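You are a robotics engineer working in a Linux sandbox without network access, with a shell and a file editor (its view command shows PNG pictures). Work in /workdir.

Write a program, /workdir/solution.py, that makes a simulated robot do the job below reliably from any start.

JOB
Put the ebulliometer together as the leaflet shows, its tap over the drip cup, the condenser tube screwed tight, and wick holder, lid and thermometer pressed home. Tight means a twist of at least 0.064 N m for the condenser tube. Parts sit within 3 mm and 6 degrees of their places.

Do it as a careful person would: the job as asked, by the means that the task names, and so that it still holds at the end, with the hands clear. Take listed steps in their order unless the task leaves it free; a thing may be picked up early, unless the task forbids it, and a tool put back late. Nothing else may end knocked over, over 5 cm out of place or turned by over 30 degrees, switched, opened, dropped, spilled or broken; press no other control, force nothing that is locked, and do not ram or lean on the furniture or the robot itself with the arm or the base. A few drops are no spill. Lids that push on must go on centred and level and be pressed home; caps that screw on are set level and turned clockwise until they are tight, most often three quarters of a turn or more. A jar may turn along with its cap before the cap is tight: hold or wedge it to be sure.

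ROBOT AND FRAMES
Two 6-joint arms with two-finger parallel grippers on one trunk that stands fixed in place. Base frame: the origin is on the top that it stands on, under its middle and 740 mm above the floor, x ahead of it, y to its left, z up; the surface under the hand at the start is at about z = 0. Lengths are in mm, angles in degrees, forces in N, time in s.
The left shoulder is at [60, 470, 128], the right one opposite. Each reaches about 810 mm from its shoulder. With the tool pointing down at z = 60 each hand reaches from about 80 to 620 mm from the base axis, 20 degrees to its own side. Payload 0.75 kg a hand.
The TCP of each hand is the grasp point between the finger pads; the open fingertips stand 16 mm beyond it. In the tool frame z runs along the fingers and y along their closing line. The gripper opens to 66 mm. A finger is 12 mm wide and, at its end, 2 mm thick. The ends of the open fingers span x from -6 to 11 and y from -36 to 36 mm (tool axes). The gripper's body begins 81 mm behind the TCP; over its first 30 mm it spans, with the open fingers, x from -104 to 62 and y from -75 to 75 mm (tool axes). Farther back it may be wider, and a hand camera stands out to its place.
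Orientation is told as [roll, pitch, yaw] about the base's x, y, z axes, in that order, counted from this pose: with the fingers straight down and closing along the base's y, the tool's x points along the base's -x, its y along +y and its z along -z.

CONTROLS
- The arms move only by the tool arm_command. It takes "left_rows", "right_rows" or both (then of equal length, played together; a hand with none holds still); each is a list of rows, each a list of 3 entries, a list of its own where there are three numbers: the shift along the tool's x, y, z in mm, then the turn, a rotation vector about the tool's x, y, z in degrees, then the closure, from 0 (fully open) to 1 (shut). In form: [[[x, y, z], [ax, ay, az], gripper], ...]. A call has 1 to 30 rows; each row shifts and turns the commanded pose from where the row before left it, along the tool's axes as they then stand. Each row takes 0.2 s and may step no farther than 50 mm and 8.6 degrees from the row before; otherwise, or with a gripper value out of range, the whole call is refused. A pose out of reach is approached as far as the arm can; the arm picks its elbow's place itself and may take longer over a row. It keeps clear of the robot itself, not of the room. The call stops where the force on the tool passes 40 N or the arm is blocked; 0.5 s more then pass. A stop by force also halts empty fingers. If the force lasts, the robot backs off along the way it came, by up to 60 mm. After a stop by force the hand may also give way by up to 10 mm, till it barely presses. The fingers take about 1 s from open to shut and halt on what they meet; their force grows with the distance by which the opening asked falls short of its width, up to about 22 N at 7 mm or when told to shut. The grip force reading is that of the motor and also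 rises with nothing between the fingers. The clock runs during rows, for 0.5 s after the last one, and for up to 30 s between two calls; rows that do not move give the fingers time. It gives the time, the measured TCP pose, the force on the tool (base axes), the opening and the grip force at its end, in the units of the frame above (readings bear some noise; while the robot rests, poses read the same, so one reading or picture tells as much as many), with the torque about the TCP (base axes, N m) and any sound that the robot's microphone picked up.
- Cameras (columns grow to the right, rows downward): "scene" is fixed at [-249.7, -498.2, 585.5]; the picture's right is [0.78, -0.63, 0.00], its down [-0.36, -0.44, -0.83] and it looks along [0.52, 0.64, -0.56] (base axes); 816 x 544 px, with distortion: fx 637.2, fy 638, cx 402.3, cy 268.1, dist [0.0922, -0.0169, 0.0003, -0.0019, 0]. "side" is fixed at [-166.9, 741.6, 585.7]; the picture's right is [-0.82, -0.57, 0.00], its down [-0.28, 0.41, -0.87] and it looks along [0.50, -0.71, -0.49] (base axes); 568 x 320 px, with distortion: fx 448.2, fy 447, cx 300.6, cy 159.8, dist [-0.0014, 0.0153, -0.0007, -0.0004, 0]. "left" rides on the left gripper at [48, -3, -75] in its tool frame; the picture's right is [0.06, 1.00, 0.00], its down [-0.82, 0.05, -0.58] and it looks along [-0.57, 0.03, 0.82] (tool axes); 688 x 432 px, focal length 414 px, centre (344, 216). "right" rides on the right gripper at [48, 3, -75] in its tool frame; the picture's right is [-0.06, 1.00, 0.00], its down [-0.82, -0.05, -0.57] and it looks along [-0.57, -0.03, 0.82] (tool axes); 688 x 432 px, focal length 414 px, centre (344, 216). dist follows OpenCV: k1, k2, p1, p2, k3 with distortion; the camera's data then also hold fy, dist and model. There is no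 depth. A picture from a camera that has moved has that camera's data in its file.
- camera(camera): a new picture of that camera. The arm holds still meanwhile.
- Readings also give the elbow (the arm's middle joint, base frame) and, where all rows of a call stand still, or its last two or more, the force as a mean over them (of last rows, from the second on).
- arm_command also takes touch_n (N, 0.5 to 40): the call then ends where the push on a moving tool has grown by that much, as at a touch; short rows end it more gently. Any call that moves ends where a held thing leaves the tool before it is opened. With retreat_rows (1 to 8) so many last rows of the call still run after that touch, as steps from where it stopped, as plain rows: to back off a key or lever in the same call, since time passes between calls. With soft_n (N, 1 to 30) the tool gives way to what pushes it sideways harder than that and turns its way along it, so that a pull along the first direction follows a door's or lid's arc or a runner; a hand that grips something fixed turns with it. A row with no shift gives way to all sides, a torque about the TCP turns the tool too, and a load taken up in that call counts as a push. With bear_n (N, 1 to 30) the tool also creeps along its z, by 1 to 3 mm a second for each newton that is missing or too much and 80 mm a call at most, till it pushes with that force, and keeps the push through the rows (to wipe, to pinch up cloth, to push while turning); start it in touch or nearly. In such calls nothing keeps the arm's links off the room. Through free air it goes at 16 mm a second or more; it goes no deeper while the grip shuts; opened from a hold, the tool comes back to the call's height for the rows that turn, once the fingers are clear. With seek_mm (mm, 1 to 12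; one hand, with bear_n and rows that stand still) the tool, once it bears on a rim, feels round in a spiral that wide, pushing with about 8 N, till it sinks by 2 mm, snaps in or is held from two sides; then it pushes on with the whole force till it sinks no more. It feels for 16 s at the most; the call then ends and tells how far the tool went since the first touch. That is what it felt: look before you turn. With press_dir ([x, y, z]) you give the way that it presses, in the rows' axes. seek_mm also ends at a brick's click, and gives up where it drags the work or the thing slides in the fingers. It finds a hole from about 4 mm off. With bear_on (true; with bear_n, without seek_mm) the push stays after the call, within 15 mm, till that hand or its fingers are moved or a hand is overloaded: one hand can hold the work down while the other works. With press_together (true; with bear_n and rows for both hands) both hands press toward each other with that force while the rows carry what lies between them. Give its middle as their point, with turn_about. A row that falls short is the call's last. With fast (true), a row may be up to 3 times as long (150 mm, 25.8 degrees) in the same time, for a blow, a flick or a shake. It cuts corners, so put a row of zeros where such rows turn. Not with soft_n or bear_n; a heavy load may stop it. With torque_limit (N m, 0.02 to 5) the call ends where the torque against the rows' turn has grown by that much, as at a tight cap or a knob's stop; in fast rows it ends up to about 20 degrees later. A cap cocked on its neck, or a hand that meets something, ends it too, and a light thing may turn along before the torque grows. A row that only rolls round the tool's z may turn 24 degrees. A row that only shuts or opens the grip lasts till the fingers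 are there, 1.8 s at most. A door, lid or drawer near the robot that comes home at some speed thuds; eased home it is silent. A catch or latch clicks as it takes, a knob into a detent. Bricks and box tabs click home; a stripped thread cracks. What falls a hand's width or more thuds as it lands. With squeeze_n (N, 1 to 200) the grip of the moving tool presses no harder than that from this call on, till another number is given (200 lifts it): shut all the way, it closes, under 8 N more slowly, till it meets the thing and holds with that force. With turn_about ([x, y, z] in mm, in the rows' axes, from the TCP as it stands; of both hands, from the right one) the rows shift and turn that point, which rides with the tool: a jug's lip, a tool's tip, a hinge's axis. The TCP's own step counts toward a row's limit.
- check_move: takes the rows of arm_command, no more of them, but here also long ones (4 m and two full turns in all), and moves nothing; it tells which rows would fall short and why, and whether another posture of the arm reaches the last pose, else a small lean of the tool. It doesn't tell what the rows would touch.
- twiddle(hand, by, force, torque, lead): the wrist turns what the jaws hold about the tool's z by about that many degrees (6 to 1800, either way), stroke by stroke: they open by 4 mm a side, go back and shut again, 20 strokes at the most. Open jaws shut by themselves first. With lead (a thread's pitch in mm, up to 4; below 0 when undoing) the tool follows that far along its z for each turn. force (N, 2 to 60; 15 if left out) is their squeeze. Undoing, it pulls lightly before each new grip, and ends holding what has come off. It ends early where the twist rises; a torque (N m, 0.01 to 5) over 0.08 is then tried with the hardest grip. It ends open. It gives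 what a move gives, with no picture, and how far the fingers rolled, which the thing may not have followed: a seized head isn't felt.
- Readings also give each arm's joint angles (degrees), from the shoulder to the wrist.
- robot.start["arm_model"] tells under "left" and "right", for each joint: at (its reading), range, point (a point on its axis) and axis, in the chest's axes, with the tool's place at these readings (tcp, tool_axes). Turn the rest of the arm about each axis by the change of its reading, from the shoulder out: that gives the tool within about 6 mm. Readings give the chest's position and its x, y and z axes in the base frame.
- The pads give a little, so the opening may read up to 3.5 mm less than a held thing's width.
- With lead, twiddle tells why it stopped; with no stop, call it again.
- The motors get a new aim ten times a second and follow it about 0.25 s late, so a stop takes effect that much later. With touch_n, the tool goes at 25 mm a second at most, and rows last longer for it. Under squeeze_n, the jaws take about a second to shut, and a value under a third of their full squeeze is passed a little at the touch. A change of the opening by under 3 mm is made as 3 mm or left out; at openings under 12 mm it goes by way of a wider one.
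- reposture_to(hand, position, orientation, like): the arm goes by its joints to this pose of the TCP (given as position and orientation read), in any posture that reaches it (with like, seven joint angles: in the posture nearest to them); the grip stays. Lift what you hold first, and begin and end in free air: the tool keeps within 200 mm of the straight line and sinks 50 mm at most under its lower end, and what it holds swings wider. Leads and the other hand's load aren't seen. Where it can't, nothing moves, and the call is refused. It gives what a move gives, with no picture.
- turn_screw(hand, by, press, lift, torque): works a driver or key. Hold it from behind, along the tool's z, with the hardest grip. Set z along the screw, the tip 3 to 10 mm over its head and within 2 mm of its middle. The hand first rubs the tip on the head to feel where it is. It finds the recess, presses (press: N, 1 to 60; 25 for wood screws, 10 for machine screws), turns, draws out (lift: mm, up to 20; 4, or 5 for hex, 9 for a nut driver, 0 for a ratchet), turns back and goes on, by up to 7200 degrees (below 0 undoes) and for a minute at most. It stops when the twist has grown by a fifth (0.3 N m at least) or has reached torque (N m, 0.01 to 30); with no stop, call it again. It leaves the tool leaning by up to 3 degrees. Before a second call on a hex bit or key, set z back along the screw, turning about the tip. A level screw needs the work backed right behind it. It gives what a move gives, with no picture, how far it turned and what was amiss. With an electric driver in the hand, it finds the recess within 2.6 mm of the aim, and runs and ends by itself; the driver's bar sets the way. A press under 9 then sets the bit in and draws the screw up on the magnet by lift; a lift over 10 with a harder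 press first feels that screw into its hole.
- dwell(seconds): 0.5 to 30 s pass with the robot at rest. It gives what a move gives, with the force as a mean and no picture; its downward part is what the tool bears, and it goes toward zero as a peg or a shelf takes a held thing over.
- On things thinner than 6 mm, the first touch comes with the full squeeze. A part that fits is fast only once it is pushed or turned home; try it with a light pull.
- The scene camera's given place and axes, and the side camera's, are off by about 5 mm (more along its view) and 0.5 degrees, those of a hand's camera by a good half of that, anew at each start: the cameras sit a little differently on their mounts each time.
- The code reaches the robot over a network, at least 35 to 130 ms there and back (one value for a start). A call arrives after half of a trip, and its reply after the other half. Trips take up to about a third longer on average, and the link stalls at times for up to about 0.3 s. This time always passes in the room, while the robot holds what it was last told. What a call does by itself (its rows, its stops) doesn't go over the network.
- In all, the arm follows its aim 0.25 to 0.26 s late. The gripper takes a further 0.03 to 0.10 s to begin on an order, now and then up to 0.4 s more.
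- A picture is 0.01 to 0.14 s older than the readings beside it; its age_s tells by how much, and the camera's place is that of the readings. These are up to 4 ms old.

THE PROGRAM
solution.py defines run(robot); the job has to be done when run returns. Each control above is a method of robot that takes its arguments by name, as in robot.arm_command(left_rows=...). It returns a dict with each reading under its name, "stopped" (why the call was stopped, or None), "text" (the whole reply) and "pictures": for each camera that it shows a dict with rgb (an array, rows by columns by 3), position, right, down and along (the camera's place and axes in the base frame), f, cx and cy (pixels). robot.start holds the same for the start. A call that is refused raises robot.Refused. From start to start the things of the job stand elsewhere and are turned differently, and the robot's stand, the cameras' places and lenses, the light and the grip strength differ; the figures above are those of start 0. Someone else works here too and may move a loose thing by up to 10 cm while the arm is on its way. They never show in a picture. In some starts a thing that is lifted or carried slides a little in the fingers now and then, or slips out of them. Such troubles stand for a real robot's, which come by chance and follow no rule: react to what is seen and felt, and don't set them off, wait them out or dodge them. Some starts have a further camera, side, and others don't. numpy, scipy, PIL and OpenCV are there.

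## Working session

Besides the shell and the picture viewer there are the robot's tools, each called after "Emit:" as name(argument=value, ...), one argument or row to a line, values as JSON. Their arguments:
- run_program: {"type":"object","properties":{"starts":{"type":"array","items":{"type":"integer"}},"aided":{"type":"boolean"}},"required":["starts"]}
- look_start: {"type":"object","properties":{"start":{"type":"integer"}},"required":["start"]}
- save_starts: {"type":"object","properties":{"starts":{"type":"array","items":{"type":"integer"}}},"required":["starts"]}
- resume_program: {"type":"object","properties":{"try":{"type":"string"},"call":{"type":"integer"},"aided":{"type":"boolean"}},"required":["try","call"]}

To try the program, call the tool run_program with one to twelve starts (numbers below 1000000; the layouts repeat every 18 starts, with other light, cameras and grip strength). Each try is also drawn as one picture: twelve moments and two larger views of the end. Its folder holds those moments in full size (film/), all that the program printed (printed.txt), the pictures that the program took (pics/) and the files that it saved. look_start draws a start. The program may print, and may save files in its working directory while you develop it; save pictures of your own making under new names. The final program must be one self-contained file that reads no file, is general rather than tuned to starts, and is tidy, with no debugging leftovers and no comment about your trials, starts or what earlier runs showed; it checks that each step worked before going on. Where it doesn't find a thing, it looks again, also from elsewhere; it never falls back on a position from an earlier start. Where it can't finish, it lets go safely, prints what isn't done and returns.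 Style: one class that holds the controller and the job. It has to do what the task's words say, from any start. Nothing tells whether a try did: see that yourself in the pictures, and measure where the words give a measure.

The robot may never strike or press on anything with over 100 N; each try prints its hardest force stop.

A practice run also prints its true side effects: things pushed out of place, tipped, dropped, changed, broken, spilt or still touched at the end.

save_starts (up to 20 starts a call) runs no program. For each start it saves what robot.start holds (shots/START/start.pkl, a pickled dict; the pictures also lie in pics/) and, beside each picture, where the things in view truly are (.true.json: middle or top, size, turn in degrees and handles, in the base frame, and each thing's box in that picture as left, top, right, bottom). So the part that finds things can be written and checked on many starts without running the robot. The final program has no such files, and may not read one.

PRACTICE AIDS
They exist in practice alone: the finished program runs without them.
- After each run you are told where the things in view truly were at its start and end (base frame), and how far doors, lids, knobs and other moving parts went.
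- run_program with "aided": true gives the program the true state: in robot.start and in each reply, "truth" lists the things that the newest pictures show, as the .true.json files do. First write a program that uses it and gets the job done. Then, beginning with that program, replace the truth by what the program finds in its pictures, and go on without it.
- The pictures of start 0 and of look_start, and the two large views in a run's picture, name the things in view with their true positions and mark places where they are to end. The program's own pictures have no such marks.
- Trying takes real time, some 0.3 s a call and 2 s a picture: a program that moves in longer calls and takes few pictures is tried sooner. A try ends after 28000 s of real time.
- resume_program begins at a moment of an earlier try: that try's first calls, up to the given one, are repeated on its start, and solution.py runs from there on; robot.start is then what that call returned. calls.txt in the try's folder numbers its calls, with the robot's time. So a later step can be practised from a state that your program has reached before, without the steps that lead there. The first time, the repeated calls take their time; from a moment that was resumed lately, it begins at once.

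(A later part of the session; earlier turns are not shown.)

```bash
cd /workdir && cat src/d_estimate.py
```

```text
# ---------------------------------------------------------------- the job

ARM_DOUBT = np.r_[7, 7, 5, radians([0.2, 0.2, 0.3, 0.7, 0.7, 0.7, 1.5, 2.5, 2.5]),
                  0.5, 0.5, 0.5, radians([0.12, 0.12, 0.12]), 3, 3, 3, radians([0.3, 0.3, 0.3])]
SLOTS = {"left": slice(0, 24), "right": slice(24, 48),
         **{name: slice(48 + 6 * index, 54 + 6 * index) for index, name in enumerate(SHAPES)}}
RACKED = ("tube", "thermometer", "wick")
RACK_DEPTH = {"tube": 22, "thermometer": 16, "wick": 23}
SEARCH_ORDER = ("foot", "rack", "leaflet", "boiler", "chimney", "cup", "jacket", "lamp", "lid", *RACKED)
GOOD_SUPPORT = 0.5
WALL = 700.0
LIFT = 45.0
PLAY = {"foot": (0.8, 0.4), "lamp": (0.5, 0), "cup": (0.5, 0), "chimney": (0.4, 1), "boiler": (0.4, 1.5), "jacket": (0.3, 0)}
NUDGES = [(0, 0), (0, 0), (1.2, 0), (-1, 0.8)]
YAW_LIMIT = radians(3.5)
COLLAR, COLLAR_GAP, PITCH, TIGHT, SLOT_PLAY = shift(z=31.5), 32.0, 1.5, 0.15, radians(7)
LEANS, HEADINGS = radians(np.arange(0, 80, 15)), radians(np.arange(0, 360, 15))
WAYS_BACK = np.array([(0, 0, -55), (48, 0, -22)], float)
YAWS = spin(2, radians(np.arange(0, 360, 4)))
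# Where a hand stands to see the table: heading from its shoulder toward the middle, reach of the
# tool, its own heading from there, and its lean.
SWEEP = np.array([(-40, 190, 60, -10), (20, 330, 40, -10), (30, 340, 40, 15), (20, 400, -100, -10), (20, 260, -140, -10),
                  (40, 260, -120, -10), (80, 260, -120, -10), (100, 330, -80, -10), (90, 400, -100, -10),
                  (60, 330, -60, -10), (70, 400, 160, -10), (62, 190, 0, 10)], float)


class Assembler:
    def __init__(self, robot):
        self.robot = robot
        self.reading = robot.start
        self.rng = np.random.default_rng(0)
        self.error = {hand: np.zeros(24) for hand in SIDE}
        self.posture = {hand: self.joints(hand) for hand in SIDE}
        self.poses = {}  # in the base frame, or in the tool frame of the hand that holds the thing
        self.holder = {}
        self.votes = {}  # for each of the YAWS of a thing, how well it has matched the pictures
        self.built = ["foot"]
        self.subject = None  # the part that is being worked on
        self.open_view = {}
        self.lost = set()
        self.origin = {}  # where each part was picked up
        self.turn = np.eye(4)  # how the part in hand is to be turned on its seat
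        self.snapped = False
        self.closure = {hand: 0.0 for hand in SIDE}
        self.lead = {hand: np.zeros(6) for hand in SIDE}  # how far the commanded joints are ahead of the real ones
        self.cov = np.diag(np.r_[ARM_DOUBT, ARM_DOUBT, np.zeros(6 * len(SHAPES))] ** 2)

    # ------------------------------------------------------------ what is known

    def joints(self, hand):
        axes = Rotation.from_euler("xyz", self.reading[hand + "_orientation"], degrees=True).as_matrix()
        return solve_joints(hand, pose(self.reading[hand + "_position"], axes) @ DOWN)

    def gap(self, hand):
        return self.reading[hand + "_finger_gap"]

    def frames(self, hand, joints=None):
        return true_frames(hand, self.joints(hand) if joints is None else joints, self.error[hand])

    def tool(self, hand):
        return self.frames(hand)[2]

    def where(self, name, joints=None):
        hand = self.holder.get(name)
        if hand is None:
            return self.poses[name]
        return self.frames(hand, joints and joints[hand])[2] @ self.poses[name]

    def slopes(self, name, joints=None):
        """How a thing twists, in its own frame, with each entry of the filter's state."""
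        slopes = np.zeros((6, len(self.cov)))
        slopes[:, SLOTS[name]] = np.eye(6)
        hand = self.holder.get(name)
        if hand:
            slopes[:, SLOTS[hand]] = adjoint(inv(self.poses[name])) @ error_slopes(
                hand, joints[hand] if joints else self.joints(hand), self.error[hand])[0]
        return slopes

    def assume(self, name, frame, doubt, on=None):
        """Starts the estimate of a thing anew; it shares the uncertainty of the thing it is on."""
        self.poses[name] = frame
        self.holder.pop(name, None)
        self.votes[name] = np.zeros(len(YAWS))
        slopes = np.zeros((6, len(self.cov)))
        if on:
            slopes[:, SLOTS[on]] = adjoint(inv(frame) @ self.poses[on])
        self.rebase(name, slopes, doubt)

    def rebase(self, name, slopes, doubt):
        slot = SLOTS[name]
        self.cov[slot] = slopes @ self.cov
        self.cov[:, slot] = self.cov @ slopes.T
        self.cov[slot, slot] += doubt

    def hand_over(self, name, hand):
        """From now on a thing rides with this hand or, with None, stays where it is."""
        self.drift({side: self.joints(side) for side in SIDE})
        frame, slopes = self.where(name), self.slopes(name)
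        self.holder.pop(name, None)
        if hand:
            self.holder[name] = hand
            frame = inv(self.tool(hand)) @ frame
            slopes[:, SLOTS[hand]] -= adjoint(inv(frame)) @ error_slopes(hand, self.joints(hand), self.error[hand])[0]
        self.poses[name] = frame
        self.rebase(name, slopes, 0)

    def unsettle(self, names, doubt, centre=np.eye(4)):
        """Allows for a common move of these things about a frame that is given in the first one's."""
        slopes = np.zeros((len(self.cov), 6))
        for name in names:
            slopes[SLOTS[name]] = adjoint(inv(self.where(name)) @ self.where(names[0]) @ centre)
        self.cov = self.cov + slopes @ doubt @ slopes.T

    def stack(self, name):
        """A thing and the fitted parts that stand on it."""
        return [name] + [part for rider in self.built[1:] if STEPS[rider].base == name for part in self.stack(rider)]

    def jostle(self, scale=1.0):
        """Allows for the play that the fitted parts have in their seats."""
        for name, (across, yaw) in PLAY.items():
            if name in self.built:
                self.unsettle(self.stack(name), spread(scale * across, 0, 0, scale * yaw))

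    def drift(self, joints):
        """The part of an arm's error that belongs to its posture fades as the arm moves."""
        for hand in SIDE:
            keep = np.exp(-norm(joints[hand] - self.posture[hand]) / 0.8)
            index = SLOTS[hand].start + np.arange(12, 18)
            self.error[hand][12:18] *= keep
            self.cov[index] *= keep
            self.cov[:, index] *= keep
            self.cov[index, index] += (1 - keep ** 2) * ARM_DOUBT[12:18] ** 2
        self.posture = joints

    def absorb(self, slopes, fit, floor):
        gain = self.cov @ slopes.T @ inv(np.eye(6) + fit.information @ (slopes @ self.cov @ slopes.T + floor))
        self.cov = self.cov - gain @ fit.information @ slopes @ self.cov
        self.cov = (self.cov + self.cov.T) / 2
        step = gain @ fit.pull
        self.error = {hand: error + step[SLOTS[hand]] for hand, error in self.error.items()}
        self.poses = {name: frame @ twist(step[SLOTS[name]]) for name, frame in self.poses.items()}

    def belief(self):
        return deepcopy((self.cov, self.error, self.poses, self.votes, self.posture))

    def restore(self, belief):
        self.cov, self.error, self.poses, self.votes, self.posture = deepcopy(belief)

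    # ------------------------------------------------------------ seeing

    def add_view(self, picture, hand):
        view = make_view(picture, hand, {side: self.joints(side) for side in SIDE}, {side: self.gap(side) for side in SIDE})
        if view.gaps[hand] > OPEN - 2:
            self.observe_fingers(view)
            self.open_view[hand] = view
        mask_fingers(view, MOUNT[hand] @ twist(self.error[hand][18:]))
        return view

    def observe_fingers(self, view):
        """The open fingers show how the camera sits on the hand."""
        frame = inv(MOUNT[view.hand] @ twist(self.error[view.hand][18:]))
        samples = finger_shape(view.gaps[view.hand]).samples
        samples = samples[view.free[pixel_index(view, project(view, placed(frame, samples[:, :3])))]]
        slopes = np.zeros((6, len(self.cov)))
        slopes[:, SLOTS[view.hand]][:, 18:] = -adjoint(inv(frame))
        floor = spread(0.7, tilt=0.4)
        fit = self.best_fit(view, frame, lambda _: (samples[:, :3], samples[:, 3:6]), slopes @ self.cov @ slopes.T + floor)
        if fit and fit.support > GOOD_SUPPORT:
            self.absorb(slopes, fit, floor)

    def visible_edges(self, view, name, frame):
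        """Points and directions of the edges that show when a thing has this pose before the camera."""
        form, other = SHAPES[name], OTHER[view.hand]
        eye = inv(frame)[:3, 3]
        points = edge_points(form.samples, eye)
        seen = placed(frame, points)
        index = np.flatnonzero((seen[:, 2] > 25) & view.free[pixel_index(view, project(view, seen))])
        if len(index):
            index = index[~hidden_by_shape(form, points[index], eye)]
            camera = self.frames(view.hand, view.joints[view.hand])[3]
            world = placed(camera, seen)
            balls = np.vstack([FIXED_BALLS, arm_balls(self.frames(other, view.joints[other]), view.gaps[other])])
            index = index[~hidden_by_balls(balls, world[index], camera[:3, 3]).any(1)]
            for blocker in self.poses.keys() - {name}:
                local, solid = inv(self.where(blocker, view.joints)), SHAPES[blocker]
                targets, source = placed(local, world[index]), (local @ camera)[:3, 3]
                if hidden_by_balls(np.array([[*solid.centre, solid.radius]]), targets, source).any():
                    index = index[~hidden_by_shape(solid, targets, source)]
        return points[index], form.samples[index, 3:6]

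    def best_fit(self, view, frame, edges_at, prior):
        points, directions = edges_at(frame)
        if len(points) < 14:
            return None
        fits = []
        starts = search_twists(view, frame, points, directions, prior, self.rng)
        if starts.any():
            points, directions = edges_at(frame @ twist(starts[0]))
        if len(points) < 14:
            return None
        for start in starts:
            fit = fit_edges(view, frame, points, directions, prior, start)
            fit.merit = fit.support - 0.004 * fit.twist @ solve(prior + 1e-12 * np.eye(6), fit.twist)
            fits.append(fit)
        return max(fits, key=lambda fit: fit.merit)

    def sighting(self, view, name):
        """The pose of a thing before the camera, its slopes and the error that any one picture leaves."""
        frame = inv(self.frames(view.hand, view.joints[view.hand])[3]) @ self.where(name, view.joints)
        centre = placed(frame, SHAPES[name].centre[None])[0]
        if norm(centre) > 900 or (abs(centre[:2]) > (0.85, 0.55) * centre[2:] + 1.3 * SHAPES[name].radius).any():
            return None
        slopes = self.slopes(name, view.joints)
        slopes[:, SLOTS[view.hand]] -= adjoint(inv(frame)) @ error_slopes(
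            view.hand, view.joints[view.hand], self.error[view.hand])[1]
        sight = np.r_[centre @ frame[:3, :3], 0, 0, 0]
        floor = spread(0.1 + 0.0005 * norm(centre), tilt=0.25) * (25 if name == "leaflet" else 1)
        return frame, slopes, floor + np.outer(sight, sight) * 0.006 ** 2

    def vote(self, view, name, frame):
        """Counts what a picture says for each turn of a thing about its axis, and turns the thing
        if another one than its own is ahead. Tells if it did."""
        tolerance = max(1.5, 0.8 * view.focal / norm(placed(frame, SHAPES[name].centre[None])))
        votes = self.votes[name] + [turn_support(view, option, *self.visible_edges(view, name, option), tolerance)
                                    for option in frame @ YAWS]
        best = votes.argmax() if votes.max() > votes[[-2, -1, 0, 1, 2]].max() + 1.5 else 0
        self.votes[name] = np.roll(votes - votes.max(), -best).clip(-40)
        if best:
            for poses in (self.poses, self.origin):
                if name in poses:
                    poses[name] = poses[name] @ YAWS[best]
            self.rebase(name, adjoint(inv(YAWS[best])) @ np.eye(len(self.cov))[SLOTS[name]], spread(1, 0, 0, 4))
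        return best != 0

    def observe(self, view, name, voting=True):
        """Fits a thing to a picture and, if it fits, corrects all that is known. Gives the fit, or
        None where too little of the thing shows."""
        self.drift(view.joints)
        sighting = self.sighting(view, name)
        if sighting is None:
            return None
        frame, slopes, floor = sighting
        fit = self.best_fit(view, frame, lambda at: self.visible_edges(view, name, at), slopes @ self.cov @ slopes.T + floor)
        if fit and fit.support > 0.4 and voting and name in ("chimney", "boiler") and name not in self.built:
            if self.vote(view, name, frame @ twist(fit.twist)):
                return self.observe(view, name, False)
        if fit and fit.support > GOOD_SUPPORT:
            self.absorb(slopes, fit, floor)
        return fit

    def foresee(self, view, name):
        """Narrows the uncertainty as a picture that is yet to be taken would."""
        sighting = self.sighting(view, name)
        if sighting:
            frame, slopes, floor = sighting
            points, directions = self.visible_edges(view, name, frame)
            if len(points) > 25:
                rates = edge_slopes(view, frame, points, directions)[2]
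                noise = (0.6 + (2 * MODEL_ERROR * view.focal / norm(frame[:3, 3])) ** 2) * (1 + len(points) / 150)
                self.absorb(slopes, SimpleNamespace(information=rates.T @ rates / noise, pull=np.zeros(6)), floor)

    def watch(self, view, name):
        """Observes a thing, and allows for a jump where a pose well off its estimate fits clearly better."""
        before = self.belief()
        fit = self.observe(view, name)
        if fit and fit.support < 0.75:
            after = self.belief()
            self.restore(before)
            if name in self.holder:
                self.loosen(name, 4)
            else:
                self.unsettle([name], spread(4, 1.5, 2), pose(SHAPES[name].centre))
            wide = self.observe(view, name, False)
            if wide and wide.support > max(fit.support + 0.12, GOOD_SUPPORT + 0.1):
                return wide
            self.restore(after)
        return fit

    def observe_all(self, view):
        names = sorted(self.poses, key=lambda name: (name == self.subject, np.trace(self.cov[SLOTS[name], SLOTS[name]])))
        return {name: (self.watch if name == self.subject else self.observe)(view, name) for name in names}

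    def evidence(self, name, views):
        """How well the pictures bear out the assumed pose of a thing; they refine it on the way."""
        total = 0.0
        for view in views:
            fit = self.observe(view, name)
            if fit:
                total += (fit.support - GOOD_SUPPORT) * min(1.0, 2.5 * fit.count / len(SHAPES[name].samples))
            if total < -0.2:
                break
        return total

    def choose(self, name, trials, doubt, on=None):
        """Tries poses of a thing, each on its list of pictures, and keeps the one that is borne out best."""
        before, best, most = self.belief(), None, 0.15
        for frame, views in trials:
            self.assume(name, frame, doubt, on)
            total = self.evidence(name, views)
            if total > most:
                best, most = self.belief(), total
            self.restore(before)
            if most > 0.8:
                break
        if best:
            self.restore(best)
        return best is not None

    def find(self, name, views):
        """Looks for a thing anywhere on the table."""
        self.poses.pop(name, None)
        if name in self.origin and self.choose(name, [(self.seat(name) @ shift(z=STEPS[name].entry / 2), views)],
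                                               spread(2, STEPS[name].entry / 2, 4), STEPS[name].base):
            return True
        if name in RACKED and "rack" in self.poses:
            holes = [self.poses["rack"] @ shift(x, 0, RACK_DEPTH[name]) for x in (-65, 0, 65)]
            filled = [self.where(other) for other in RACKED if other in self.poses]
            return self.choose(name, [(hole, views) for hole in holes if all(norm(hole - other) > 30 for other in filled)],
                               spread(0.5, 0.4, 0.4, 0), "rack")
        guesses = [(support, frame, view) for view in views for support, frame in guess_poses(
            view, self.frames(view.hand, view.joints[view.hand])[3], SHAPES[name], np.eye(4), self.rng)
            if not self.taken(frame)]
        guesses.sort(key=lambda guess: -guess[0])
        trials = [(frame, [view] + [other for other in views if other is not view]) for _, frame, view in guesses[:8]]
        return self.choose(name, trials, spread(15, 0.05, 0.05, 0 if SHAPES[name].round else 6))

    def taken(self, frame):
        """Whether a known thing stands at this place."""
        return any(distance_to_shape(SHAPES[name], placed(inv(self.where(name)), frame[None, :3, 3] + 14 * Z))[0] < 0
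                   for name in self.poses)
```

```bash
cd /workdir && cat src/e_motion.py
```

```text
    # ------------------------------------------------------------ moving

    def joints_for(self, hand, tool):
        return true_joints(hand, tool, self.error[hand])

    def load_balls(self, hand):
        """Balls round what a hand holds, in its tool frame."""
        return np.vstack([np.zeros((0, 4))] + [moved_balls(self.poses[name], SHAPES[name].balls)
                                               for name, holder in self.holder.items() if holder == hand])

    def clearance(self, hand, joints):
        """The least room round an arm and its load, for each row of joints."""
        frames = self.frames(hand, joints)
        balls = np.concatenate([arm_balls(frames, self.gap(hand)), moved_balls(frames[2], self.load_balls(hand))], -2)
        return self.room(hand, balls).min(-1)

    def room(self, hand, balls, ignore=(), other_joints=None):
        """How far each ball of an arm keeps from the table, the things and the rest of the robot."""
        centres, other = balls[..., :3], OTHER[hand]
        room = np.minimum(centres[..., 2], WALL - centres[..., 0])
        for name in self.poses:
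            if name not in ignore and self.holder.get(name) != hand:
                local, form = placed(inv(self.where(name)), centres), SHAPES[name]
                doubt = 60 * (name in self.lost)
                near = norm(local - form.centre, axis=-1) < form.radius + 110 + doubt
                room[near] = np.minimum(room[near], distance_to_shape(form, local[near]) - doubt)
        obstacles = np.vstack([FIXED_BALLS, arm_balls(self.frames(other, other_joints), self.gap(other)) + [0, 0, 0, 15]])
        squares = (centres * centres).sum(-1)[..., None] - 2 * centres @ obstacles[:, :3].T + (obstacles[:, :3] ** 2).sum(1)
        room = np.minimum(room, (np.sqrt(squares.clip(0)) - obstacles[:, 3]).min(-1))
        return room - balls[..., 3]

    def send(self, hand, rows, **options):
        self.reading = self.robot.arm_command(**{hand + "_rows": rows}, **options)
        self.snapped |= "snap" in str(self.reading.get("heard"))
        return self.reading["stopped"]

    def play(self, hand, path, rest=0, **options):
        """Sends the steps between the rows of joints, then some rows of rest. Tells why it stopped."""
        tools = link_frames(hand, np.vstack([path] + [path[-1]] * rest))[2]
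        rows = [[step[:3].tolist(), np.degrees(step[3:]).tolist(), self.closure[hand]]
                for step in untwist(inv(tools[:-1]) @ tools[1:])]
        before = self.joints(hand)
        for index in range(0, len(rows), 30):
            if self.send(hand, rows[index:index + 30], **options):
                break
        self.lead[hand] = self.lead[hand] + path[-1] - path[0] - (self.joints(hand) - before)
        return self.reading["stopped"]

    def move(self, hand, change, pace=40.0, rest=1, **options):
        """Changes the joints through free air, along a straight line between them."""
        before = self.joints(hand)
        tools = link_frames(hand, before + np.linspace(0, 1, 21)[:, None] * change)[2]
        steps = untwist(inv(tools[:-1]) @ tools[1:])
        count = int(20 * max(norm(steps[:, :3], axis=1).max() / pace, norm(steps[:, 3:], axis=1).max() / radians(8))) + 1
        shares = np.linspace(0, 1, count + 1) if count < 3 else np.r_[0, np.linspace(0.4, count - 0.4, count + 1) / count, 1]
        stopped = self.play(hand, before + shares[:, None] * change, rest, **options)
        moved = self.joints(hand) - before
        self.lead[hand] = np.where(abs(moved) > radians(0.15), np.sign(moved) * JOINT_PLAY,
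                                   self.lead[hand].clip(-JOINT_PLAY, JOINT_PLAY))
        return stopped

    def check_short(self, hand, tool):
        """Moves that are made without a planned route must not swing the hand round."""
        if tool is None or norm(untwist(inv(self.tool(hand)) @ tool)[3:]) > radians(22):
            raise RuntimeError(f"the {hand} hand is not placed for the next move")

    def step_to(self, hand, goal, **options):
        """One move toward the joints of the goal, with the play of each joint taken up."""
        change = goal - self.joints(hand)
        self.check_short(hand, self.frames(hand, goal)[2] if np.isfinite(goal).all() else None)
        taken_up = (np.sign(change) * JOINT_PLAY - self.lead[hand]) * (abs(change) / radians(0.1)).clip(0, 1) ** 2
        return self.move(hand, change + taken_up, **options)

    def settle(self, hand, tool, point=np.zeros(3), across=0.5, up=1.5, tries=6):
        """Brings a point of the tool to where it lies at this pose of the tool, and tells if it got there."""
        for _ in range(tries + 1):
            miss = (placed(self.tool(hand), point[None]) - placed(tool, point[None]))[0]
            if norm(miss[:2]) < across and abs(miss[2]) < up and norm(untwist(inv(tool) @ self.tool(hand))[3:]) < radians(0.6):
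                return True
            goal = self.joints_for(hand, tool)
            if _ == tries or np.isnan(goal).any() or self.step_to(hand, goal, pace=15):
                return False

    def glide(self, hand, tool, pace=15.0):
        """Moves the tool along a straight line."""
        self.check_short(hand, tool)
        start = self.tool(hand)
        change = untwist(inv(start) @ tool)
        count = int(max(norm(change[:3]) / pace, norm(change[3:]) / radians(5))) + 1
        path = self.joints_for(hand, start @ twist(np.linspace(0, 1, count + 1)[:, None] * change))
        if np.isnan(path).any():
            raise RuntimeError("the way leads out of reach")
        heading = np.sign(path[1] - path[0]) * JOINT_PLAY
        path[1:] += (heading - self.lead[hand]) * (abs(path[-1] - path[0]) / radians(0.3)).clip(0, 1)
        stopped = self.play(hand, path, rest=1)
        moved = self.joints(hand) - path[0]
        self.lead[hand] = np.where(abs(moved) > radians(0.15), np.sign(moved) * JOINT_PLAY,
                                   self.lead[hand].clip(-JOINT_PLAY, JOINT_PLAY))
        return stopped

    def route(self, hand, goal):
        """Joint waypoints that lead to the goal with room to spare, or None."""
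        nodes = [self.joints(hand), goal]
        shares = np.linspace(0, 1, 17)[:, None]
        if self.clearance(hand, nodes[0] + shares * (goal - nodes[0])).min() > 40:
            return [goal]
        for end in nodes[:2]:
            tool = self.frames(hand, end)[2]
            inward = unit((SHOULDER[hand] - tool[:3, 3]) * [1, 1, 0])
            options = [self.joints_for(hand, pose(up * Z + back * inward) @ tool)
                       for up, back in ((50, 0), (20, 70), (110, 40), (170, 130))]
            nodes += [option for option in options if joint_margin(option) > 0] + [np.r_[end[0], PARKED[1:5], end[5]]]
        nodes = np.array(nodes)
        first, second = np.triu_indices(len(nodes), 1)
        paths = nodes[first, None] + shares * (nodes[second] - nodes[first])[:, None]
        room = self.clearance(hand, paths)
        lengths = norm(np.diff(self.frames(hand, paths)[2][..., :3, 3], axis=1), axis=2).sum(1)
        costs = np.full((len(nodes),) * 2, np.inf)
        costs[first, second] = costs[second, first] = np.where(
            room.min(1) > min(8, room[0, 0] - 2, room[0, -1] - 2),
            120 + lengths * (1 + (((45 - room).clip(0) / 12) ** 4).mean(1)), np.inf)
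        previous = shortest_path(costs, indices=1, return_predecessors=True)[1]
        waypoints, index = [], previous[0]
        while index >= 0:
            waypoints.append(nodes[index])
            index = previous[index]
        return waypoints or None

    def travel(self, hand, goal):
        waypoints = self.route(hand, goal)
        if waypoints is None:
            raise RuntimeError(f"the {hand} arm finds no free way")
        for waypoint in waypoints:
            stopped = self.move(hand, waypoint - self.joints(hand), pace=30 if hand in self.holder.values() else 45,
                                rest=int(waypoint is waypoints[-1]))
            if stopped:
                raise RuntimeError(f"the {hand} arm was stopped: {stopped}")

    def set_gap(self, hand, gap, **options):
        self.closure[hand] = float(np.clip(1 - gap / OPEN, 0, 1))
        self.play(hand, self.joints(hand)[None], rest=2, **options)

    def park(self, hand):
        if abs(self.joints(hand) - PARKED).max() > 0.1:
            self.travel(hand, PARKED)

    # ------------------------------------------------------------ looking

    def shoot(self, hand):
        return self.add_view(self.robot.camera(camera=hand)["pictures"][hand], hand)

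    def look(self, hand):
        return self.observe_all(self.shoot(hand))

    def lookouts(self, hand, point, dips, distances):
        """The joints at which a hand has room to face a point with its camera."""
        heading, dip, distance = (grid.ravel() for grid in np.meshgrid(HEADINGS, radians(dips), distances))
        tools = pointing(heading, radians(55) - dip)
        cameras = tools @ MOUNT[hand]
        tools[:, :3, 3] = point - cameras[:, :3, 3] - distance[:, None] * cameras[:, :3, 2]
        joints = self.joints_for(hand, tools)
        joints = joints[joint_margin(joints) > radians(4)]
        return joints[self.clearance(hand, joints) > 28]

    def views_round(self, point):
        """Pictures of the table round a point, from directions as unlike as the free hands allow."""
        views, eyes = [], []
        for hand in sorted(SIDE.keys() - self.holder.values(), key=lambda side: norm(SHOULDER[side] - point)):
            if OTHER[hand] not in self.holder.values():
                self.park(OTHER[hand])
            options = self.lookouts(hand, point, (40, 55, 70), (330, 400))
            for _ in range(2 if len(options) else 0):
                places = self.frames(hand, options)[3][:, :3, 3]
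                index = np.argmax(np.min([norm(places - eye, axis=1) for eye in eyes or [point]], 0) + 0.5 * places[:, 2])
                if self.route(hand, options[index]):
                    self.travel(hand, options[index])
                    views.append(self.shoot(hand))
                eyes.append(places[index])
        return views

    def relocate(self, name):
        """Finds again a thing that has been moved or dropped, and with it all that stands on it."""
        views = self.views_round(self.poses[name][:3, 3] * [1, 1, 0]) if name in self.poses else []
        if not self.refind(name, views) and not self.refind(name, views + self.sweep(1)):
            raise RuntimeError(f"the {name} is nowhere to be seen")
        self.lost.discard(name)

    def refind(self, name, views):
        before, last = self.belief(), self.poses.get(name)
        riders = [part for part in RACKED if part not in self.origin] if name == "rack" else self.stack(name)[1:]
        offsets = {rider: inv(last) @ self.poses.pop(rider) for rider in riders if rider in self.poses and last is not None}
        if not self.find(name, views):
            self.restore(before)
            return False
        for rider, offset in offsets.items():
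            self.assume(rider, self.poses[name] @ offset, spread(0.7, 0.3, 0.5), name)
        return True

    def sweep(self, scatter=0.0):
        """Pictures of the whole table from both hands, taken from above all that stands on it."""
        views = []
        for hand, side in SIDE.items():
            self.park(OTHER[hand])
            for heading, reach, twirl, lean in SWEEP + scatter * self.rng.uniform((-10, -40, -30, 0), (10, 10, 30, 25), SWEEP.shape):
                tool = (pose(SHOULDER[hand] * [1, 1, 0]) @ spin(2, side * radians(heading)) @ shift(reach, 0, 300)
                        @ pointing(side * radians(twirl), radians(lean)))
                goal = self.joints_for(hand, tool)
                if hand not in self.holder.values() and joint_margin(goal) > 0 and self.clearance(hand, goal[None])[0] > 30:
                    self.travel(hand, goal)
                    views.append(self.shoot(hand))
        return views

    def survey(self):
        """Finds all things and calibrates both arms on them."""
        for hand in SIDE:
            self.move(hand, (PARKED - self.joints(hand)) * [0, 1, 1, 1, 1, 0], rest=0)
        views = self.sweep()
        for name in SEARCH_ORDER:
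            self.find(name, views)
        self.cov = np.diag(np.r_[ARM_DOUBT, ARM_DOUBT, np.zeros(6 * len(SHAPES))] ** 2)
        for name, frame in self.poses.items():
            if name in RACKED:
                self.assume(name, frame, spread(0.5, 0.4, 0.4, 0), "rack" if "rack" in self.poses else None)
            else:
                self.assume(name, frame, spread(5, 0.05, 0.05, 0 if SHAPES[name].round else 2))
        for view in views:
            self.observe_all(view)
        self.lost = SHAPES.keys() - self.poses.keys() - {"leaflet"}
```

```bash
cd /workdir && sed -n 1,250p src/f_skills.py
```

```text
    # ------------------------------------------------------------ watching a part

    def seat(self, name):
        return self.where(STEPS[name].base) @ STEPS[name].seat

    def misfit(self, name):
        """The twist of a part from its seat; a round part has no turn."""
        offset = inv(self.seat(name)) @ self.where(name)
        yaw = 0 if SHAPES[name].round else np.arctan2(offset[1, 0], offset[0, 0])
        return np.r_[offset[:3, 3], -offset[1, 2], offset[0, 2], yaw]

    def misfit_slopes(self, name):
        base = STEPS[name].base
        return self.slopes(name) - adjoint(inv(self.where(name)) @ self.where(base)) @ self.slopes(base)

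    def doubt(self, slopes):
        """The uncertainty of a twist as one length."""
        return np.sqrt(np.diag(slopes @ self.cov @ slopes.T) @ [1, 1, 0.4, 8 ** 2, 8 ** 2, 15 ** 2])

    def look_at(self, hand, name, used):
        """Takes the picture that tells most about a part and its seat, from a place not yet used."""
        point = placed(self.seat(name), np.array([[0, 0, max(self.misfit(name)[2], 0) + 12]]))[0]
        options = [joints for joints in self.lookouts(hand, point, (14, 27, 42), (170, 220, 290, 380))
                   if all(norm(joints - other) > 0.35 for other in used)]
        before, slopes, doubts = self.belief(), self.misfit_slopes(name), []
        for joints in options:
            view = SimpleNamespace(**vars(self.open_view[hand]))
            view.joints = {hand: joints, OTHER[hand]: self.joints(OTHER[hand])}
            view.gaps = {side: self.gap(side) for side in SIDE}
            self.drift(view.joints)
            self.foresee(view, STEPS[name].base)
            self.foresee(view, name)
            doubts.append(self.doubt(slopes) * (1 + 0.03 * norm(joints - self.joints(hand))))
            self.restore(before)
        for index in np.argsort(doubts)[:4]:
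            if self.route(hand, options[index]):
                used.append(options[index])
                self.travel(hand, options[index])
                return self.look(hand)

    def inspect(self, hand, name, enough, least=1):
        """Looks at a part from the side till its offset from its seat is known; tells if it is."""
        used = []
        for count in range(4):
            if count >= least and self.doubt(self.misfit_slopes(name)) < enough:
                return True
            self.look_at(hand, name, used)
        return self.doubt(self.misfit_slopes(name)) < enough + 0.5

    # ------------------------------------------------------------ planning a grip

    def effort(self, hand, tools, gap, ignore=()):
        """A price for tool poses that grows near obstacles and the joints' limits."""
        joints = self.joints_for(hand, tools)
        margin = np.degrees(joint_margin(joints))
        prices = np.full(margin.shape, np.inf)
        reached = margin > 1.5
        if reached.any():
            balls = arm_balls(self.frames(hand, joints[reached]), gap)
            room = self.room(hand, balls, ignore, PARKED)
            crowding = (np.exp(-room.clip(0) / (1 + 0.3 * balls[..., 3])) * balls[..., 3] / 4).sum(-1)
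            prices[reached] = np.where(room.min(-1) > -1, crowding + 6 * np.exp(-margin[reached] / 9), np.inf)
        return prices

    def access(self, hand, tools, gap, ignore=()):
        """The price of reaching each tool pose, and the shift of the tool by which it best backs off."""
        prices = np.array([sum(self.effort(hand, tools @ pose(share * way), gap, ignore) for share in (0.5, 1)) / 2
                           for way in WAYS_BACK])
        return self.effort(hand, tools, gap, ignore) + prices.min(0), WAYS_BACK[prices.argmin(0)]

    def plan(self, name, start, goal, arrival, any_turn):
        """The hand and grip that take a part best from one pose to another, and its turn there."""
        gap, best = min(OPEN, STEPS[name].width + 22), SimpleNamespace(price=np.inf)
        holds = grips(STEPS[name].tips, LEANS[:, None], HEADINGS)
        for hand in SIDE:
            taking, ways = self.access(hand, start @ holds, gap)
            taking += self.effort(hand, shift(z=LIFT) @ start @ holds, gap, [name]) + 0.8 * LEANS[:, None] ** 2
            leaving = self.access(hand, goal @ holds, gap, [name])[0] + self.effort(hand, goal @ arrival @ holds, gap, [name])
            if name == "chimney":
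                taking[:, abs(np.cos(HEADINGS)) > 0.8] = np.inf  # a finger would be on the slot
            for turn in range(len(HEADINGS) if any_turn else 1):
                prices = taking + np.roll(leaving, -turn, 1)
                index = np.unravel_index(prices.argmin(), prices.shape)
                if prices[index] < best.price:
                    best = SimpleNamespace(price=prices[index], hand=hand, grip=holds[index], way=ways[index], gap=gap,
                                           turn=spin(2, HEADINGS[turn]))
        return best

    def plan_fitting(self, name, start):
        return self.plan(name, start, self.seat(name), STEPS[name].arrival, SHAPES[name].round)

    def plan_stopover(self, name):
        """A free place on the table by way of which a part gets to its seat, with the grip that takes it there."""
        spots = np.array([(x, y, 8) for x in range(140, 420, 30) for y in range(-210, 211, 30)], float)
        apart = np.min([distance_to_shape(SHAPES[other], placed(inv(self.where(other)), spots))
                        for other in self.poses if other != name], 0)
        merit = np.minimum(apart, 110) - 0.15 * norm(spots[:, :2] - (230, 0), axis=1)
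        best = (np.inf, None, None)
        for index in np.argsort(-merit)[:12:4]:
            for yaw in [0] if SHAPES[name].round else HEADINGS[::4]:
                spot = shift(*spots[index, :2]) @ spin(2, yaw)
                plan = self.plan(name, self.where(name), spot, shift(z=LIFT), SHAPES[name].round)
                if plan.price < best[0]:
                    kept, self.poses[name] = self.poses[name], spot
                    price = plan.price + self.plan_fitting(name, spot).price
                    self.poses[name] = kept
                    best = min(best, (price, spot, plan), key=lambda option: option[0])
            if best[0] < 25:
                break
        return best

    # ------------------------------------------------------------ taking and leaving

    def reach(self, name, plan):
        """Brings the open fingers round a thing, looking at it on the way."""
        hand = plan.hand
        self.park(OTHER[hand])
        self.travel(hand, self.joints_for(hand, self.where(name) @ plan.grip @ pose(plan.way)))
        self.unsettle([name], spread(1.5, 0.2))
        self.confirm(hand, name)
        self.closure[hand] = 1 - plan.gap / OPEN
        for share in (0.6, 0.35, 0.15):
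            self.step_to(hand, self.joints_for(hand, self.where(name) @ plan.grip @ pose(share * plan.way)), pace=15, rest=0)
        self.settle(hand, self.where(name) @ plan.grip, PAD[:3, 3], 1.5, 1.5, 3)
        self.confirm(hand, name)
        self.settle(hand, self.where(name) @ plan.grip, PAD[:3, 3], 1.1, 1.1, 4)

    def confirm(self, hand, name):
        fit = self.look(hand)[name]
        if not fit or fit.support < GOOD_SUPPORT:
            self.lost.add(name)
            raise RuntimeError(f"the {name} is not where it was")

    def holds(self, name):
        return abs(self.gap(self.holder[name]) - STEPS[name].width + 1.2) < 4

    def check_grip(self, name):
        if not self.holds(name):
            raise RuntimeError(f"the fingers do not hold the {name}")

    def take(self, name, plan):
        hand = plan.hand
        self.note("plan", name, plan)
        self.reach(name, plan)
        self.origin[name] = self.where(name)
        self.hand_over(name, hand)
        self.set_gap(hand, 0, squeeze_n=STEPS[name].squeeze)
        self.poses[name] = shift(y=-(self.poses[name] @ plan.grip @ PAD)[1, 3]) @ self.poses[name]
        self.loosen(name, 0.5)
        self.check_grip(name)
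        self.glide(hand, shift(z=LIFT) @ self.tool(hand), pace=8)
        self.check_grip(name)

    def loosen(self, name, slide):
        """Allows for a slide of a held thing along the pads."""
        doubt = np.diag(np.r_[1, 0.4, 1, radians([0.6, 1.5, 0.6])] * slide) ** 2
        self.unsettle([name], doubt, inv(self.poses[name]) @ PAD)

    def carry(self, name, frame):
        """Brings a held thing to a pose and sees how it then sits in the fingers."""
        hand = self.holder[name]
        self.travel(hand, self.joints_for(hand, self.tool_for(name, frame)))
        self.check_grip(name)
        self.loosen(name, 2.5)
        self.look(hand)

    def release(self, name):
        hand = self.holder[name]
        self.bear(name, [2, 0])
        self.hand_over(name, None)
        self.set_gap(hand, min(OPEN, STEPS[name].width + 22))
        self.back_off(hand)
        self.unsettle([name], spread(1.2, 1.5, 1.5, 0 if SHAPES[name].round else 2))

    def back_off(self, hand):
        way = self.access(hand, self.tool(hand)[None], self.gap(hand))[1][0]
        self.glide(hand, self.tool(hand) @ pose(way), pace=10)
        self.set_gap(hand, OPEN)

    def put_down(self, name, frame):
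        self.carry(name, shift(z=LIFT) @ frame)
        self.glide(self.holder[name], self.tool_for(name, shift(z=25) @ frame))
        self.feed(name, frame, 20 if name in RACKED else 4)
        self.release(name)

    # ------------------------------------------------------------ fitting

    def tool_for(self, name, frame):
        """The tool pose at which a held thing has this pose."""
        return frame @ inv(self.poses[name])

    def feed(self, name, seat, entry):
        """Lowers a held part along the axis of a seat, in small steps, till it rests on something.
        Above the entry it is steered; below, the fit guides it."""
        hand, behind, height = self.holder[name], 0.0, (inv(seat) @ self.where(name))[2, 3]
        while height > -6 and behind < 12:
            stride = 3.0 if height > entry - 5 else np.clip(height - 8, 3, 12)
            aim = seat @ shift(z=height - stride)
            if height < entry - 4:
                aim = pose(-stride * seat[:3, 2]) @ self.where(name)
            self.step_to(hand, self.joints_for(hand, self.tool_for(name, aim)), pace=15, rest=0)
            self.check_grip(name)
            sunk = height - (inv(seat) @ self.where(name))[2, 3]
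            behind, height = max(behind + stride - sunk, 0), height - sunk
            self.note("feed", name, behind)
            if behind > 3.2 and sunk < 1 and height < entry + 3:
                self.bear(name, [8])
                sunk = height - (inv(seat) @ self.where(name))[2, 3]
                behind, height = 0.0, height - sunk
                if sunk < 1.5:
                    return

    def tool_slopes(self, hand):
        """How the tool shifts and turns, in the base's axes, with each joint."""
        tools = link_frames(hand, self.joints(hand) + np.vstack([np.zeros(6), 1e-5 * np.eye(6)]))[2]
        return np.c_[tools[1:, :3, 3] - tools[0, :3, 3], untwist(tools[1:] @ inv(tools[0]))[:, 3:]] / 1e-5

    def bear(self, name, forces):
        """Pushes a held part straight down with each force in turn, by straining the soft joints."""
        hand = self.holder[name]
        start = self.tool(hand)
        for force in forces:
            tool, joints = self.tool(hand), self.joints(hand)
            wanted = force * np.r_[Z, np.cross((self.where(name) - tool)[:3, 3], Z)]
            felt = np.r_[self.reading[hand + "_contact_force"], 1000 * np.array(self.reading[hand + "_ft_torque"])]
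            level = self.joints_for(hand, shift(z=tool[2, 3] - start[2, 3]) @ start)
            self.play(hand, np.linspace(joints, level + self.tool_slopes(hand) @ (felt - wanted) / JOINT_STIFFNESS, 3), rest=1)
            self.lead[hand] = np.zeros(6)
            self.note("bear", name, force)

    def press(self, name):
        """Pushes harder and harder till the part snaps home."""
        for force in range(12, 37, 4):
            if not self.snapped or force <= STEPS[name].press:
                self.bear(name, [force])

    def insert(self, name, turn):
        """Lowers a held part into its seat while the other hand watches; tries anew where it sticks."""
        hand, rule = self.holder[name], STEPS[name]
        other = OTHER[hand]
        self.carry(name, self.seat(name) @ rule.arrival @ turn)
        self.unsettle(self.built, spread(1.5, 0, 0, 0.7))
        if not self.inspect(other, name, 1.3):
            fit = self.look(other)["foot"]
            if fit and fit.support < GOOD_SUPPORT:
                self.lost.add("foot")
            raise RuntimeError(f"the {name} or its seat does not show")
        self.note("arrived", name)
        for aside in NUDGES:
```

```bash
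cd /workdir && sed -n 250,480p src/f_skills.py; cat src/z_run.py; cat build.sh; cat tools/dev.py; cat exp/full.py; cat exp/full2.py
```

```text
        for aside in NUDGES:
            self.glide(hand, self.tool_for(name, self.seat(name) @ shift(z=rule.entry + 11) @ turn), pace=10)
            self.loosen(name, 0.4)
            self.look(other)
            self.inspect(other, name, 0.58)
            self.note("hover", name)
            self.snapped = False
            self.feed(name, self.seat(name) @ shift(*aside) @ turn, rule.entry)
            self.loosen(name, 1)
            self.jostle(0.7)
            self.look(other)
            self.note("fed", name)
            if rule.press and self.misfit(name)[2] < rule.entry - 2.5:
                self.press(name)
                self.loosen(name, 1)
                self.look(other)
                self.note("pressed", name)
            if self.snapped or self.misfit(name)[2] < (1 if rule.press else rule.rest + 2.5):
                return
            self.bear(name, [0])
            self.glide(hand, shift(z=rule.entry + 11 - self.misfit(name)[2]) @ self.tool(hand), pace=8)
            self.check_grip(name)
            self.loosen(name, 1.5)
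            self.jostle()
        raise RuntimeError(f"the {name} does not go in")

    def is_seated(self, name, rest=0.0):
        """Whether a part is seen in its seat; one that was heard to snap in need only be near it."""
        misfit = self.misfit(name) / (2.5 if self.snapped else 1)
        return norm(misfit[:2]) < 3.2 and abs(misfit[2] - rest) < 2 and norm(misfit[3:5]) < radians(5) and abs(misfit[5]) < radians(9)

    def fit_part(self, name):
        self.subject, self.snapped = name, False
        self.prepare()
        if name not in self.holder:
            plan = self.plan_fitting(name, self.where(name))
            if plan.price > 20 and name not in RACKED:
                price, spot, first = self.plan_stopover(name)
                if price < plan.price:
                    self.take(name, first)
                    self.put_down(name, spot @ first.turn)
                    plan = self.plan_fitting(name, self.where(name))
            if plan.price == np.inf:
                raise RuntimeError(f"no hand can take the {name} to its seat")
            self.turn = plan.turn
            self.take(name, plan)
        other = OTHER[self.holder[name]]
        self.insert(name, self.turn)
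        self.release(name)
        self.jostle()
        self.look(other)
        seen = self.inspect(other, name, 0.8, least=0)
        self.note("released", name)
        if not seen:
            self.lost.add(name)
        if not seen or not self.is_seated(name, STEPS[name].rest):
            raise RuntimeError(f"the {name} is not in its seat")
        self.built.append(name)

    # ------------------------------------------------------------ screwing

    def plan_hold(self, name, holds, gap):
        """The hand that best takes hold of a fitted part, and which of these grips it uses."""
        best = SimpleNamespace(price=np.inf)
        for hand in SIDE:
            prices, ways = self.access(hand, self.where(name) @ holds, gap)
            index = prices.argmin()
            if prices[index] < best.price:
                best = SimpleNamespace(price=prices[index], hand=hand, grip=holds[index], way=ways[index], gap=gap)
        if best.price == np.inf:
            raise RuntimeError(f"no hand reaches the {name}")
        return best

    def roll(self, hand, angle, rows, sink=0.0, **options):
        """Turns the wrist clockwise by so many degrees. Gives the twist that it then bears."""
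        self.send(hand, [[[0, 0, sink / rows], [0, 0, angle / rows], self.closure[hand]]] * rows, **options)
        return -np.dot(self.reading[hand + "_ft_torque"], self.tool(hand)[:3, 2])

    def wrist(self, hand):
        return SIDE[hand] * self.reading[hand + "_joint angles"][-1]

    def wind(self, hand, angle):
        """Turns the open fingers round the collar to this angle of the wrist."""
        self.set_gap(hand, COLLAR_GAP)
        self.roll(hand, angle - self.wrist(hand), int(abs(angle - self.wrist(hand)) / 23) + 1)

    def track_boiler(self, hand):
        """Sees where the turning has taken tube, boiler and chimney."""
        self.unsettle(self.stack("tube"), spread(0.3, 1, 0.7, 0))
        self.unsettle(self.stack("boiler"), spread(0.6, 0.1, 0.2, 4))
        self.unsettle(self.stack("chimney"), spread(0.6, 0.1, 0.2, 2))
        self.look(hand)

    def tighten(self, hand):
        """Turns the collar, stroke by stroke, till it bears the twist. Ends with the collar in the fingers."""
        idle = 0.04
        for _ in range(8):
            self.wind(hand, -135)
            self.track_boiler(OTHER[hand])
            collar = self.where("tube") @ COLLAR
            self.settle(hand, pose(collar[:3, 3], self.tool(hand)[:3, :3]), 12 * Z, 1.2, 1.5, 3)
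            self.set_gap(hand, 0, squeeze_n=200)
            twisting = self.roll(hand, 270, 30, 0.75 * PITCH, torque_limit=0.12)
            self.note("stroke", "tube", (twisting, self.wrist(hand)))
            if not self.reading["stopped"] and twisting < idle + 0.07:
                idle = (idle + twisting) / 2
                continue
            for _ in range(8):
                if twisting > idle + TIGHT:
                    return True
                twisting = self.roll(hand, 3, 1)
                self.note("snug", "tube", (twisting, self.wrist(hand)))
        return False

    def boiler_offset(self):
        """How far the boiler stands off the middle of the foot's ring, and its tap off the line to the cup."""
        offset = inv(self.where("foot")) @ self.where("boiler")
        return offset[:2, 3], np.arctan2(offset[1, 0], offset[0, 0])

    def align(self, hand, yaws):
        """With the boiler or its tube in the fingers, turns it to each yaw in turn till it is in line; lets go."""
        self.track_boiler(OTHER[hand])
        for name in self.stack("boiler"):
            self.hand_over(name, hand)
        for yaw in yaws:
            aside, turn = self.boiler_offset()
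            self.note("back", "boiler", (*aside, np.degrees(turn)))
            if yaw == 0 and abs(turn) < radians(1.5) and norm(aside) < 1.2:
                break
            centred = pose(-0.7 * self.where("foot")[:3, :2] @ aside) @ self.where("boiler")
            self.glide(hand, self.tool_for("boiler", centred @ spin(2, np.clip(yaw - turn, -0.35, 0.35))))
            self.track_boiler(OTHER[hand])
        for name in self.stack("boiler"):
            self.hand_over(name, None)
        self.set_gap(hand, min(OPEN, self.gap(hand) + 14))
        self.back_off(hand)
        self.track_boiler(OTHER[hand])

    def screw_tube(self):
        """Screws the tube tight, then turns back the boiler and, by way of its tap, the chimney."""
        self.subject = "tube"
        self.prepare()
        plan = self.plan_hold("tube", COLLAR @ pointing(HEADINGS, 0), COLLAR_GAP)
        self.note("plan", "tube", plan)
        self.reach("tube", plan)
        self.look_at(OTHER[plan.hand], "tube", [])
        tight = self.tighten(plan.hand)
        self.roll(plan.hand, -3, 1)
        self.align(plan.hand, (SLOT_PLAY, 0, 0, 0))
        self.inspect(OTHER[plan.hand], "tube", 0.8)
        for name in ("chimney", "boiler", "tube"):
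            self.note("screwed", name, (*self.boiler_offset()[0], np.degrees(self.boiler_offset()[1])))
        if not tight or not self.is_seated("tube"):
            raise RuntimeError("the tube is not screwed home")

    def aim_tap(self):
        """Sees whether the tap is still over the cup, and turns the boiler by its body if it is not."""
        self.subject = "boiler"
        plan = self.plan_hold("boiler", grips(STEPS["boiler"].tips, LEANS[:, None], HEADINGS).reshape(-1, 4, 4), OPEN)
        watcher = OTHER[plan.hand]
        self.park(plan.hand)
        self.jostle()
        self.inspect(watcher, "boiler", 0.5, least=2)
        self.note("tap", "boiler", (*self.boiler_offset()[0], np.degrees(self.boiler_offset()[1])))
        if abs(self.boiler_offset()[1]) > YAW_LIMIT:
            self.reach("boiler", plan)
            self.look_at(watcher, "boiler", [])
            self.set_gap(plan.hand, 0, squeeze_n=200)
            self.align(plan.hand, (0, 0, 0, 0))
            self.note("tap", "boiler", (*self.boiler_offset()[0], np.degrees(self.boiler_offset()[1])))
        if abs(self.boiler_offset()[1]) > YAW_LIMIT:
            raise RuntimeError("the tap is not over the middle of the cup")

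    # ------------------------------------------------------------ the whole job

    def free_hands(self):
        """Opens the hands that hold no loose part, as after a mishap."""
        for name in list(self.holder):
            if name in self.built or not self.holds(name):
                self.hand_over(name, None)
                if name not in self.built:
                    self.lost.add(name)
        for hand in SIDE:
            if hand not in self.holder.values() and self.gap(hand) < OPEN - 2:
                self.set_gap(hand, min(OPEN, self.gap(hand) + 15))
                self.back_off(hand)

    def prepare(self):
        """Makes a clean start for a step: sets down what is still held and finds what has gone astray."""
        for name, hand in list(self.holder.items()):
            if name in RACKED:
                self.park(hand)
            else:
                self.put_down(name, self.origin[name])
        for name in SEARCH_ORDER:
            if name in self.lost and name not in self.holder:
                self.relocate(name)

    def attempt(self, action, *arguments):
        for _ in range(5):
            try:
                self.free_hands()
                action(*arguments)
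                return True
            except (RuntimeError, self.robot.Refused) as trouble:
                print(f"Trying again: {trouble}.")
                self.note("TROUBLE", "", trouble)
        return False

    def withdraw(self):
        """Puts back what is still held and takes the hands away."""
        for name in list(self.holder):
            self.attempt(self.put_down, name, self.origin[name])
        for hand in SIDE:
            self.attempt(self.park, hand)

    def assemble(self):
        self.survey()
        to_do = [(f"fitting the {name}", self.fit_part, name) for name in STEPS]
        to_do.insert(list(STEPS).index("tube") + 1, ("screwing the tube tight", self.screw_tube))
        to_do.append(("setting the tap over the cup", self.aim_tap))
        while to_do and self.attempt(*to_do[0][1:]):
            to_do.pop(0)
            self.note("CHECKPOINT", "")
        self.withdraw()
        print("Not done: " + ", ".join(entry[0] for entry in to_do) + "." if to_do else "The ebulliometer is assembled.")

    def note(self, *words):
        pass


def run(robot):
    Assembler(robot).assemble()
#!/bin/bash
# build.sh [experiment file]
cd /workdir
if [ -n "$1" ]; then cat src/[a-y]_*.py tools/devlib.py tools/dev.py "$1" > solution.py; else cat src/[a-z]_*.py > solution.py; fi
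python3 -m py_compile solution.py


# ======== development harness
import pickle as _pk, time as _time, traceback as _tb, sys as _sys, os as _os
np.set_printoptions(precision=1,suppress=True,linewidth=200)
class Logged:
    def __init__(s,robot): s.r=robot;s.start=robot.start;s.Refused=robot.Refused;s.log=[('start',{},robot.start)];s.truth={};s.note(robot.start);s.base=0;s.notes=[]
    def note(s,r):
        for t in r.get('truth') or []:
            if t['name'] in TN: s.truth[TN[t['name']]]=t
    def __getattr__(s,k):
        def call(**a):
            r=getattr(s.r,k)(**a);s.note(r);c=dict(r)
            if c.get('pictures'): c['pictures']={h:{**p,'rgb':cv2.imencode('.png',p['rgb'])[1]} for h,p in c['pictures'].items()}
            s.log.append((k,a,c))
            if r.get('stopped') or r.get('heard'): s.notes.append('#%d STOP %s HEARD %s'%(s.n(),r.get('stopped'),r.get('heard')))
            return r
        return call
    def n(s): return s.base+len(s.log)-1
    def save(s): _pk.dump(s.log,open('log.pkl','wb'));open('notes.txt','w').write('\n'.join(s.notes)+'\n')
def state_of(A):
    return _pk.dumps({k:v for k,v in vars(A).items() if k not in('robot','reading') and not callable(v)})
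def checkpoint(A,label):
    R=A.robot;open('state_%d.pkl'%R.n(),'wb').write(state_of(A));R.notes.append('#%d CHECKPOINT %s'%(R.n(),label))
def resume(A,path):
    vars(A).update(_pk.load(open('/workdir/runs/'+path,'rb')));A.robot.base=int(path.split('_')[-1][:-4])
def true_misfit(R,n):
    b=STEPS[n].base
    if n not in R.truth or b not in R.truth: return ''
    o=inv(tpose(R.truth[b])@STEPS[n].seat)@tpose(R.truth[n]);d=(tpose(R.truth[n])-tpose(R.truth[b])@STEPS[n].seat)[:3,3]
    return 'T%s tilt %s yaw %.0f'%(d,R.truth[n]['tilt'],np.degrees(np.arctan2(o[1,0],o[0,0])))
def note(A,what,n,x=None):
    if what=='CHECKPOINT': return checkpoint(A,str(A.built))
    R=A.robot;h=A.holder.get(n);s='#%d %.0fs %s %s '%(R.n(),_time.time()-R.t0,what,n)
    if what=='plan': s+='%s lean %.0f price %.1f way %s'%(x.hand,np.degrees(np.arccos(-x.grip[2,2])),x.price,x.way) if x.price<np.inf else 'NONE'
    elif n in STEPS and n in A.poses and STEPS[n].base in A.poses:
        m=A.misfit(n);s+='w%s a%s sd %.2f '%(A.seat(n)[:3,:3]@m[:3],np.degrees(m[3:]),A.doubt(A.misfit_slopes(n)))
        if what in('feed','bear'): s+='x %.1f '%x
        else: s+=true_misfit(R,n)+(' '+(x if isinstance(x,str) else str(np.round(x,2).tolist())) if x is not None else '')
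        if h: s+=' F%s gap %.1f'%(np.array(A.reading.get(h+'_mean force') or A.reading[h+'_contact_force']),A.gap(h))
    else: s+=str(x)
    R.notes.append(s);open('notes.txt','w').write('\n'.join(R.notes)+'\n')
Assembler.note=note
_obs=Assembler.observe_all
def observe_all(A,v):
    f=_obs(A,v);R=A.robot
    if isinstance(R,Logged):
        R.notes.append('#%d   view %s '%(R.n(),v.hand[0])+' '.join('%s %.2f/%d'%(n[:4],x.support,x.count) for n,x in f.items() if x))
        if getattr(A,'drawing',0):
            R.records.append((len(R.log)-1,v.hand,v.joints,v.gaps,{h:e.copy() for h,e in A.error.items()},dict(A.poses),dict(A.holder),{n:x.support for n,x in f.items() if x}))
    return f
Assembler.observe_all=observe_all
def run(robot):
    R=Logged(robot);A=Assembler(R);R.t0=_time.time();R.records=[]
    try: experiment(A,R)
    except Exception: _tb.print_exc(file=_sys.stdout)
    finally:
        R.save();_pk.dump(R.records,open('records.pkl','wb'))
def experiment(A,R):
    s=A.survey
    def survey(): s();R.notes.clear();R.notes.append('#0 survey '+' '.join('%s %.0f'%(n[:4],norm((tpose(R.truth[n])-A.poses[n])[:3,3])) for n in A.poses if n in R.truth));A.drawing=2;A.lost and print('lost',A.lost);checkpoint(A,'survey')
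    A.survey=survey;A.assemble()
YAW_LIMIT=radians(1.7)
def experiment(A,R):
    s=A.survey
    def survey(): s();R.notes.clear();R.notes.append('#0 survey '+' '.join('%s %.0f'%(n[:4],norm((tpose(R.truth[n])-A.poses[n])[:3,3])) for n in A.poses if n in R.truth));A.drawing=2;A.lost and print('lost',A.lost);checkpoint(A,'survey')
    A.survey=survey;A.assemble()
```

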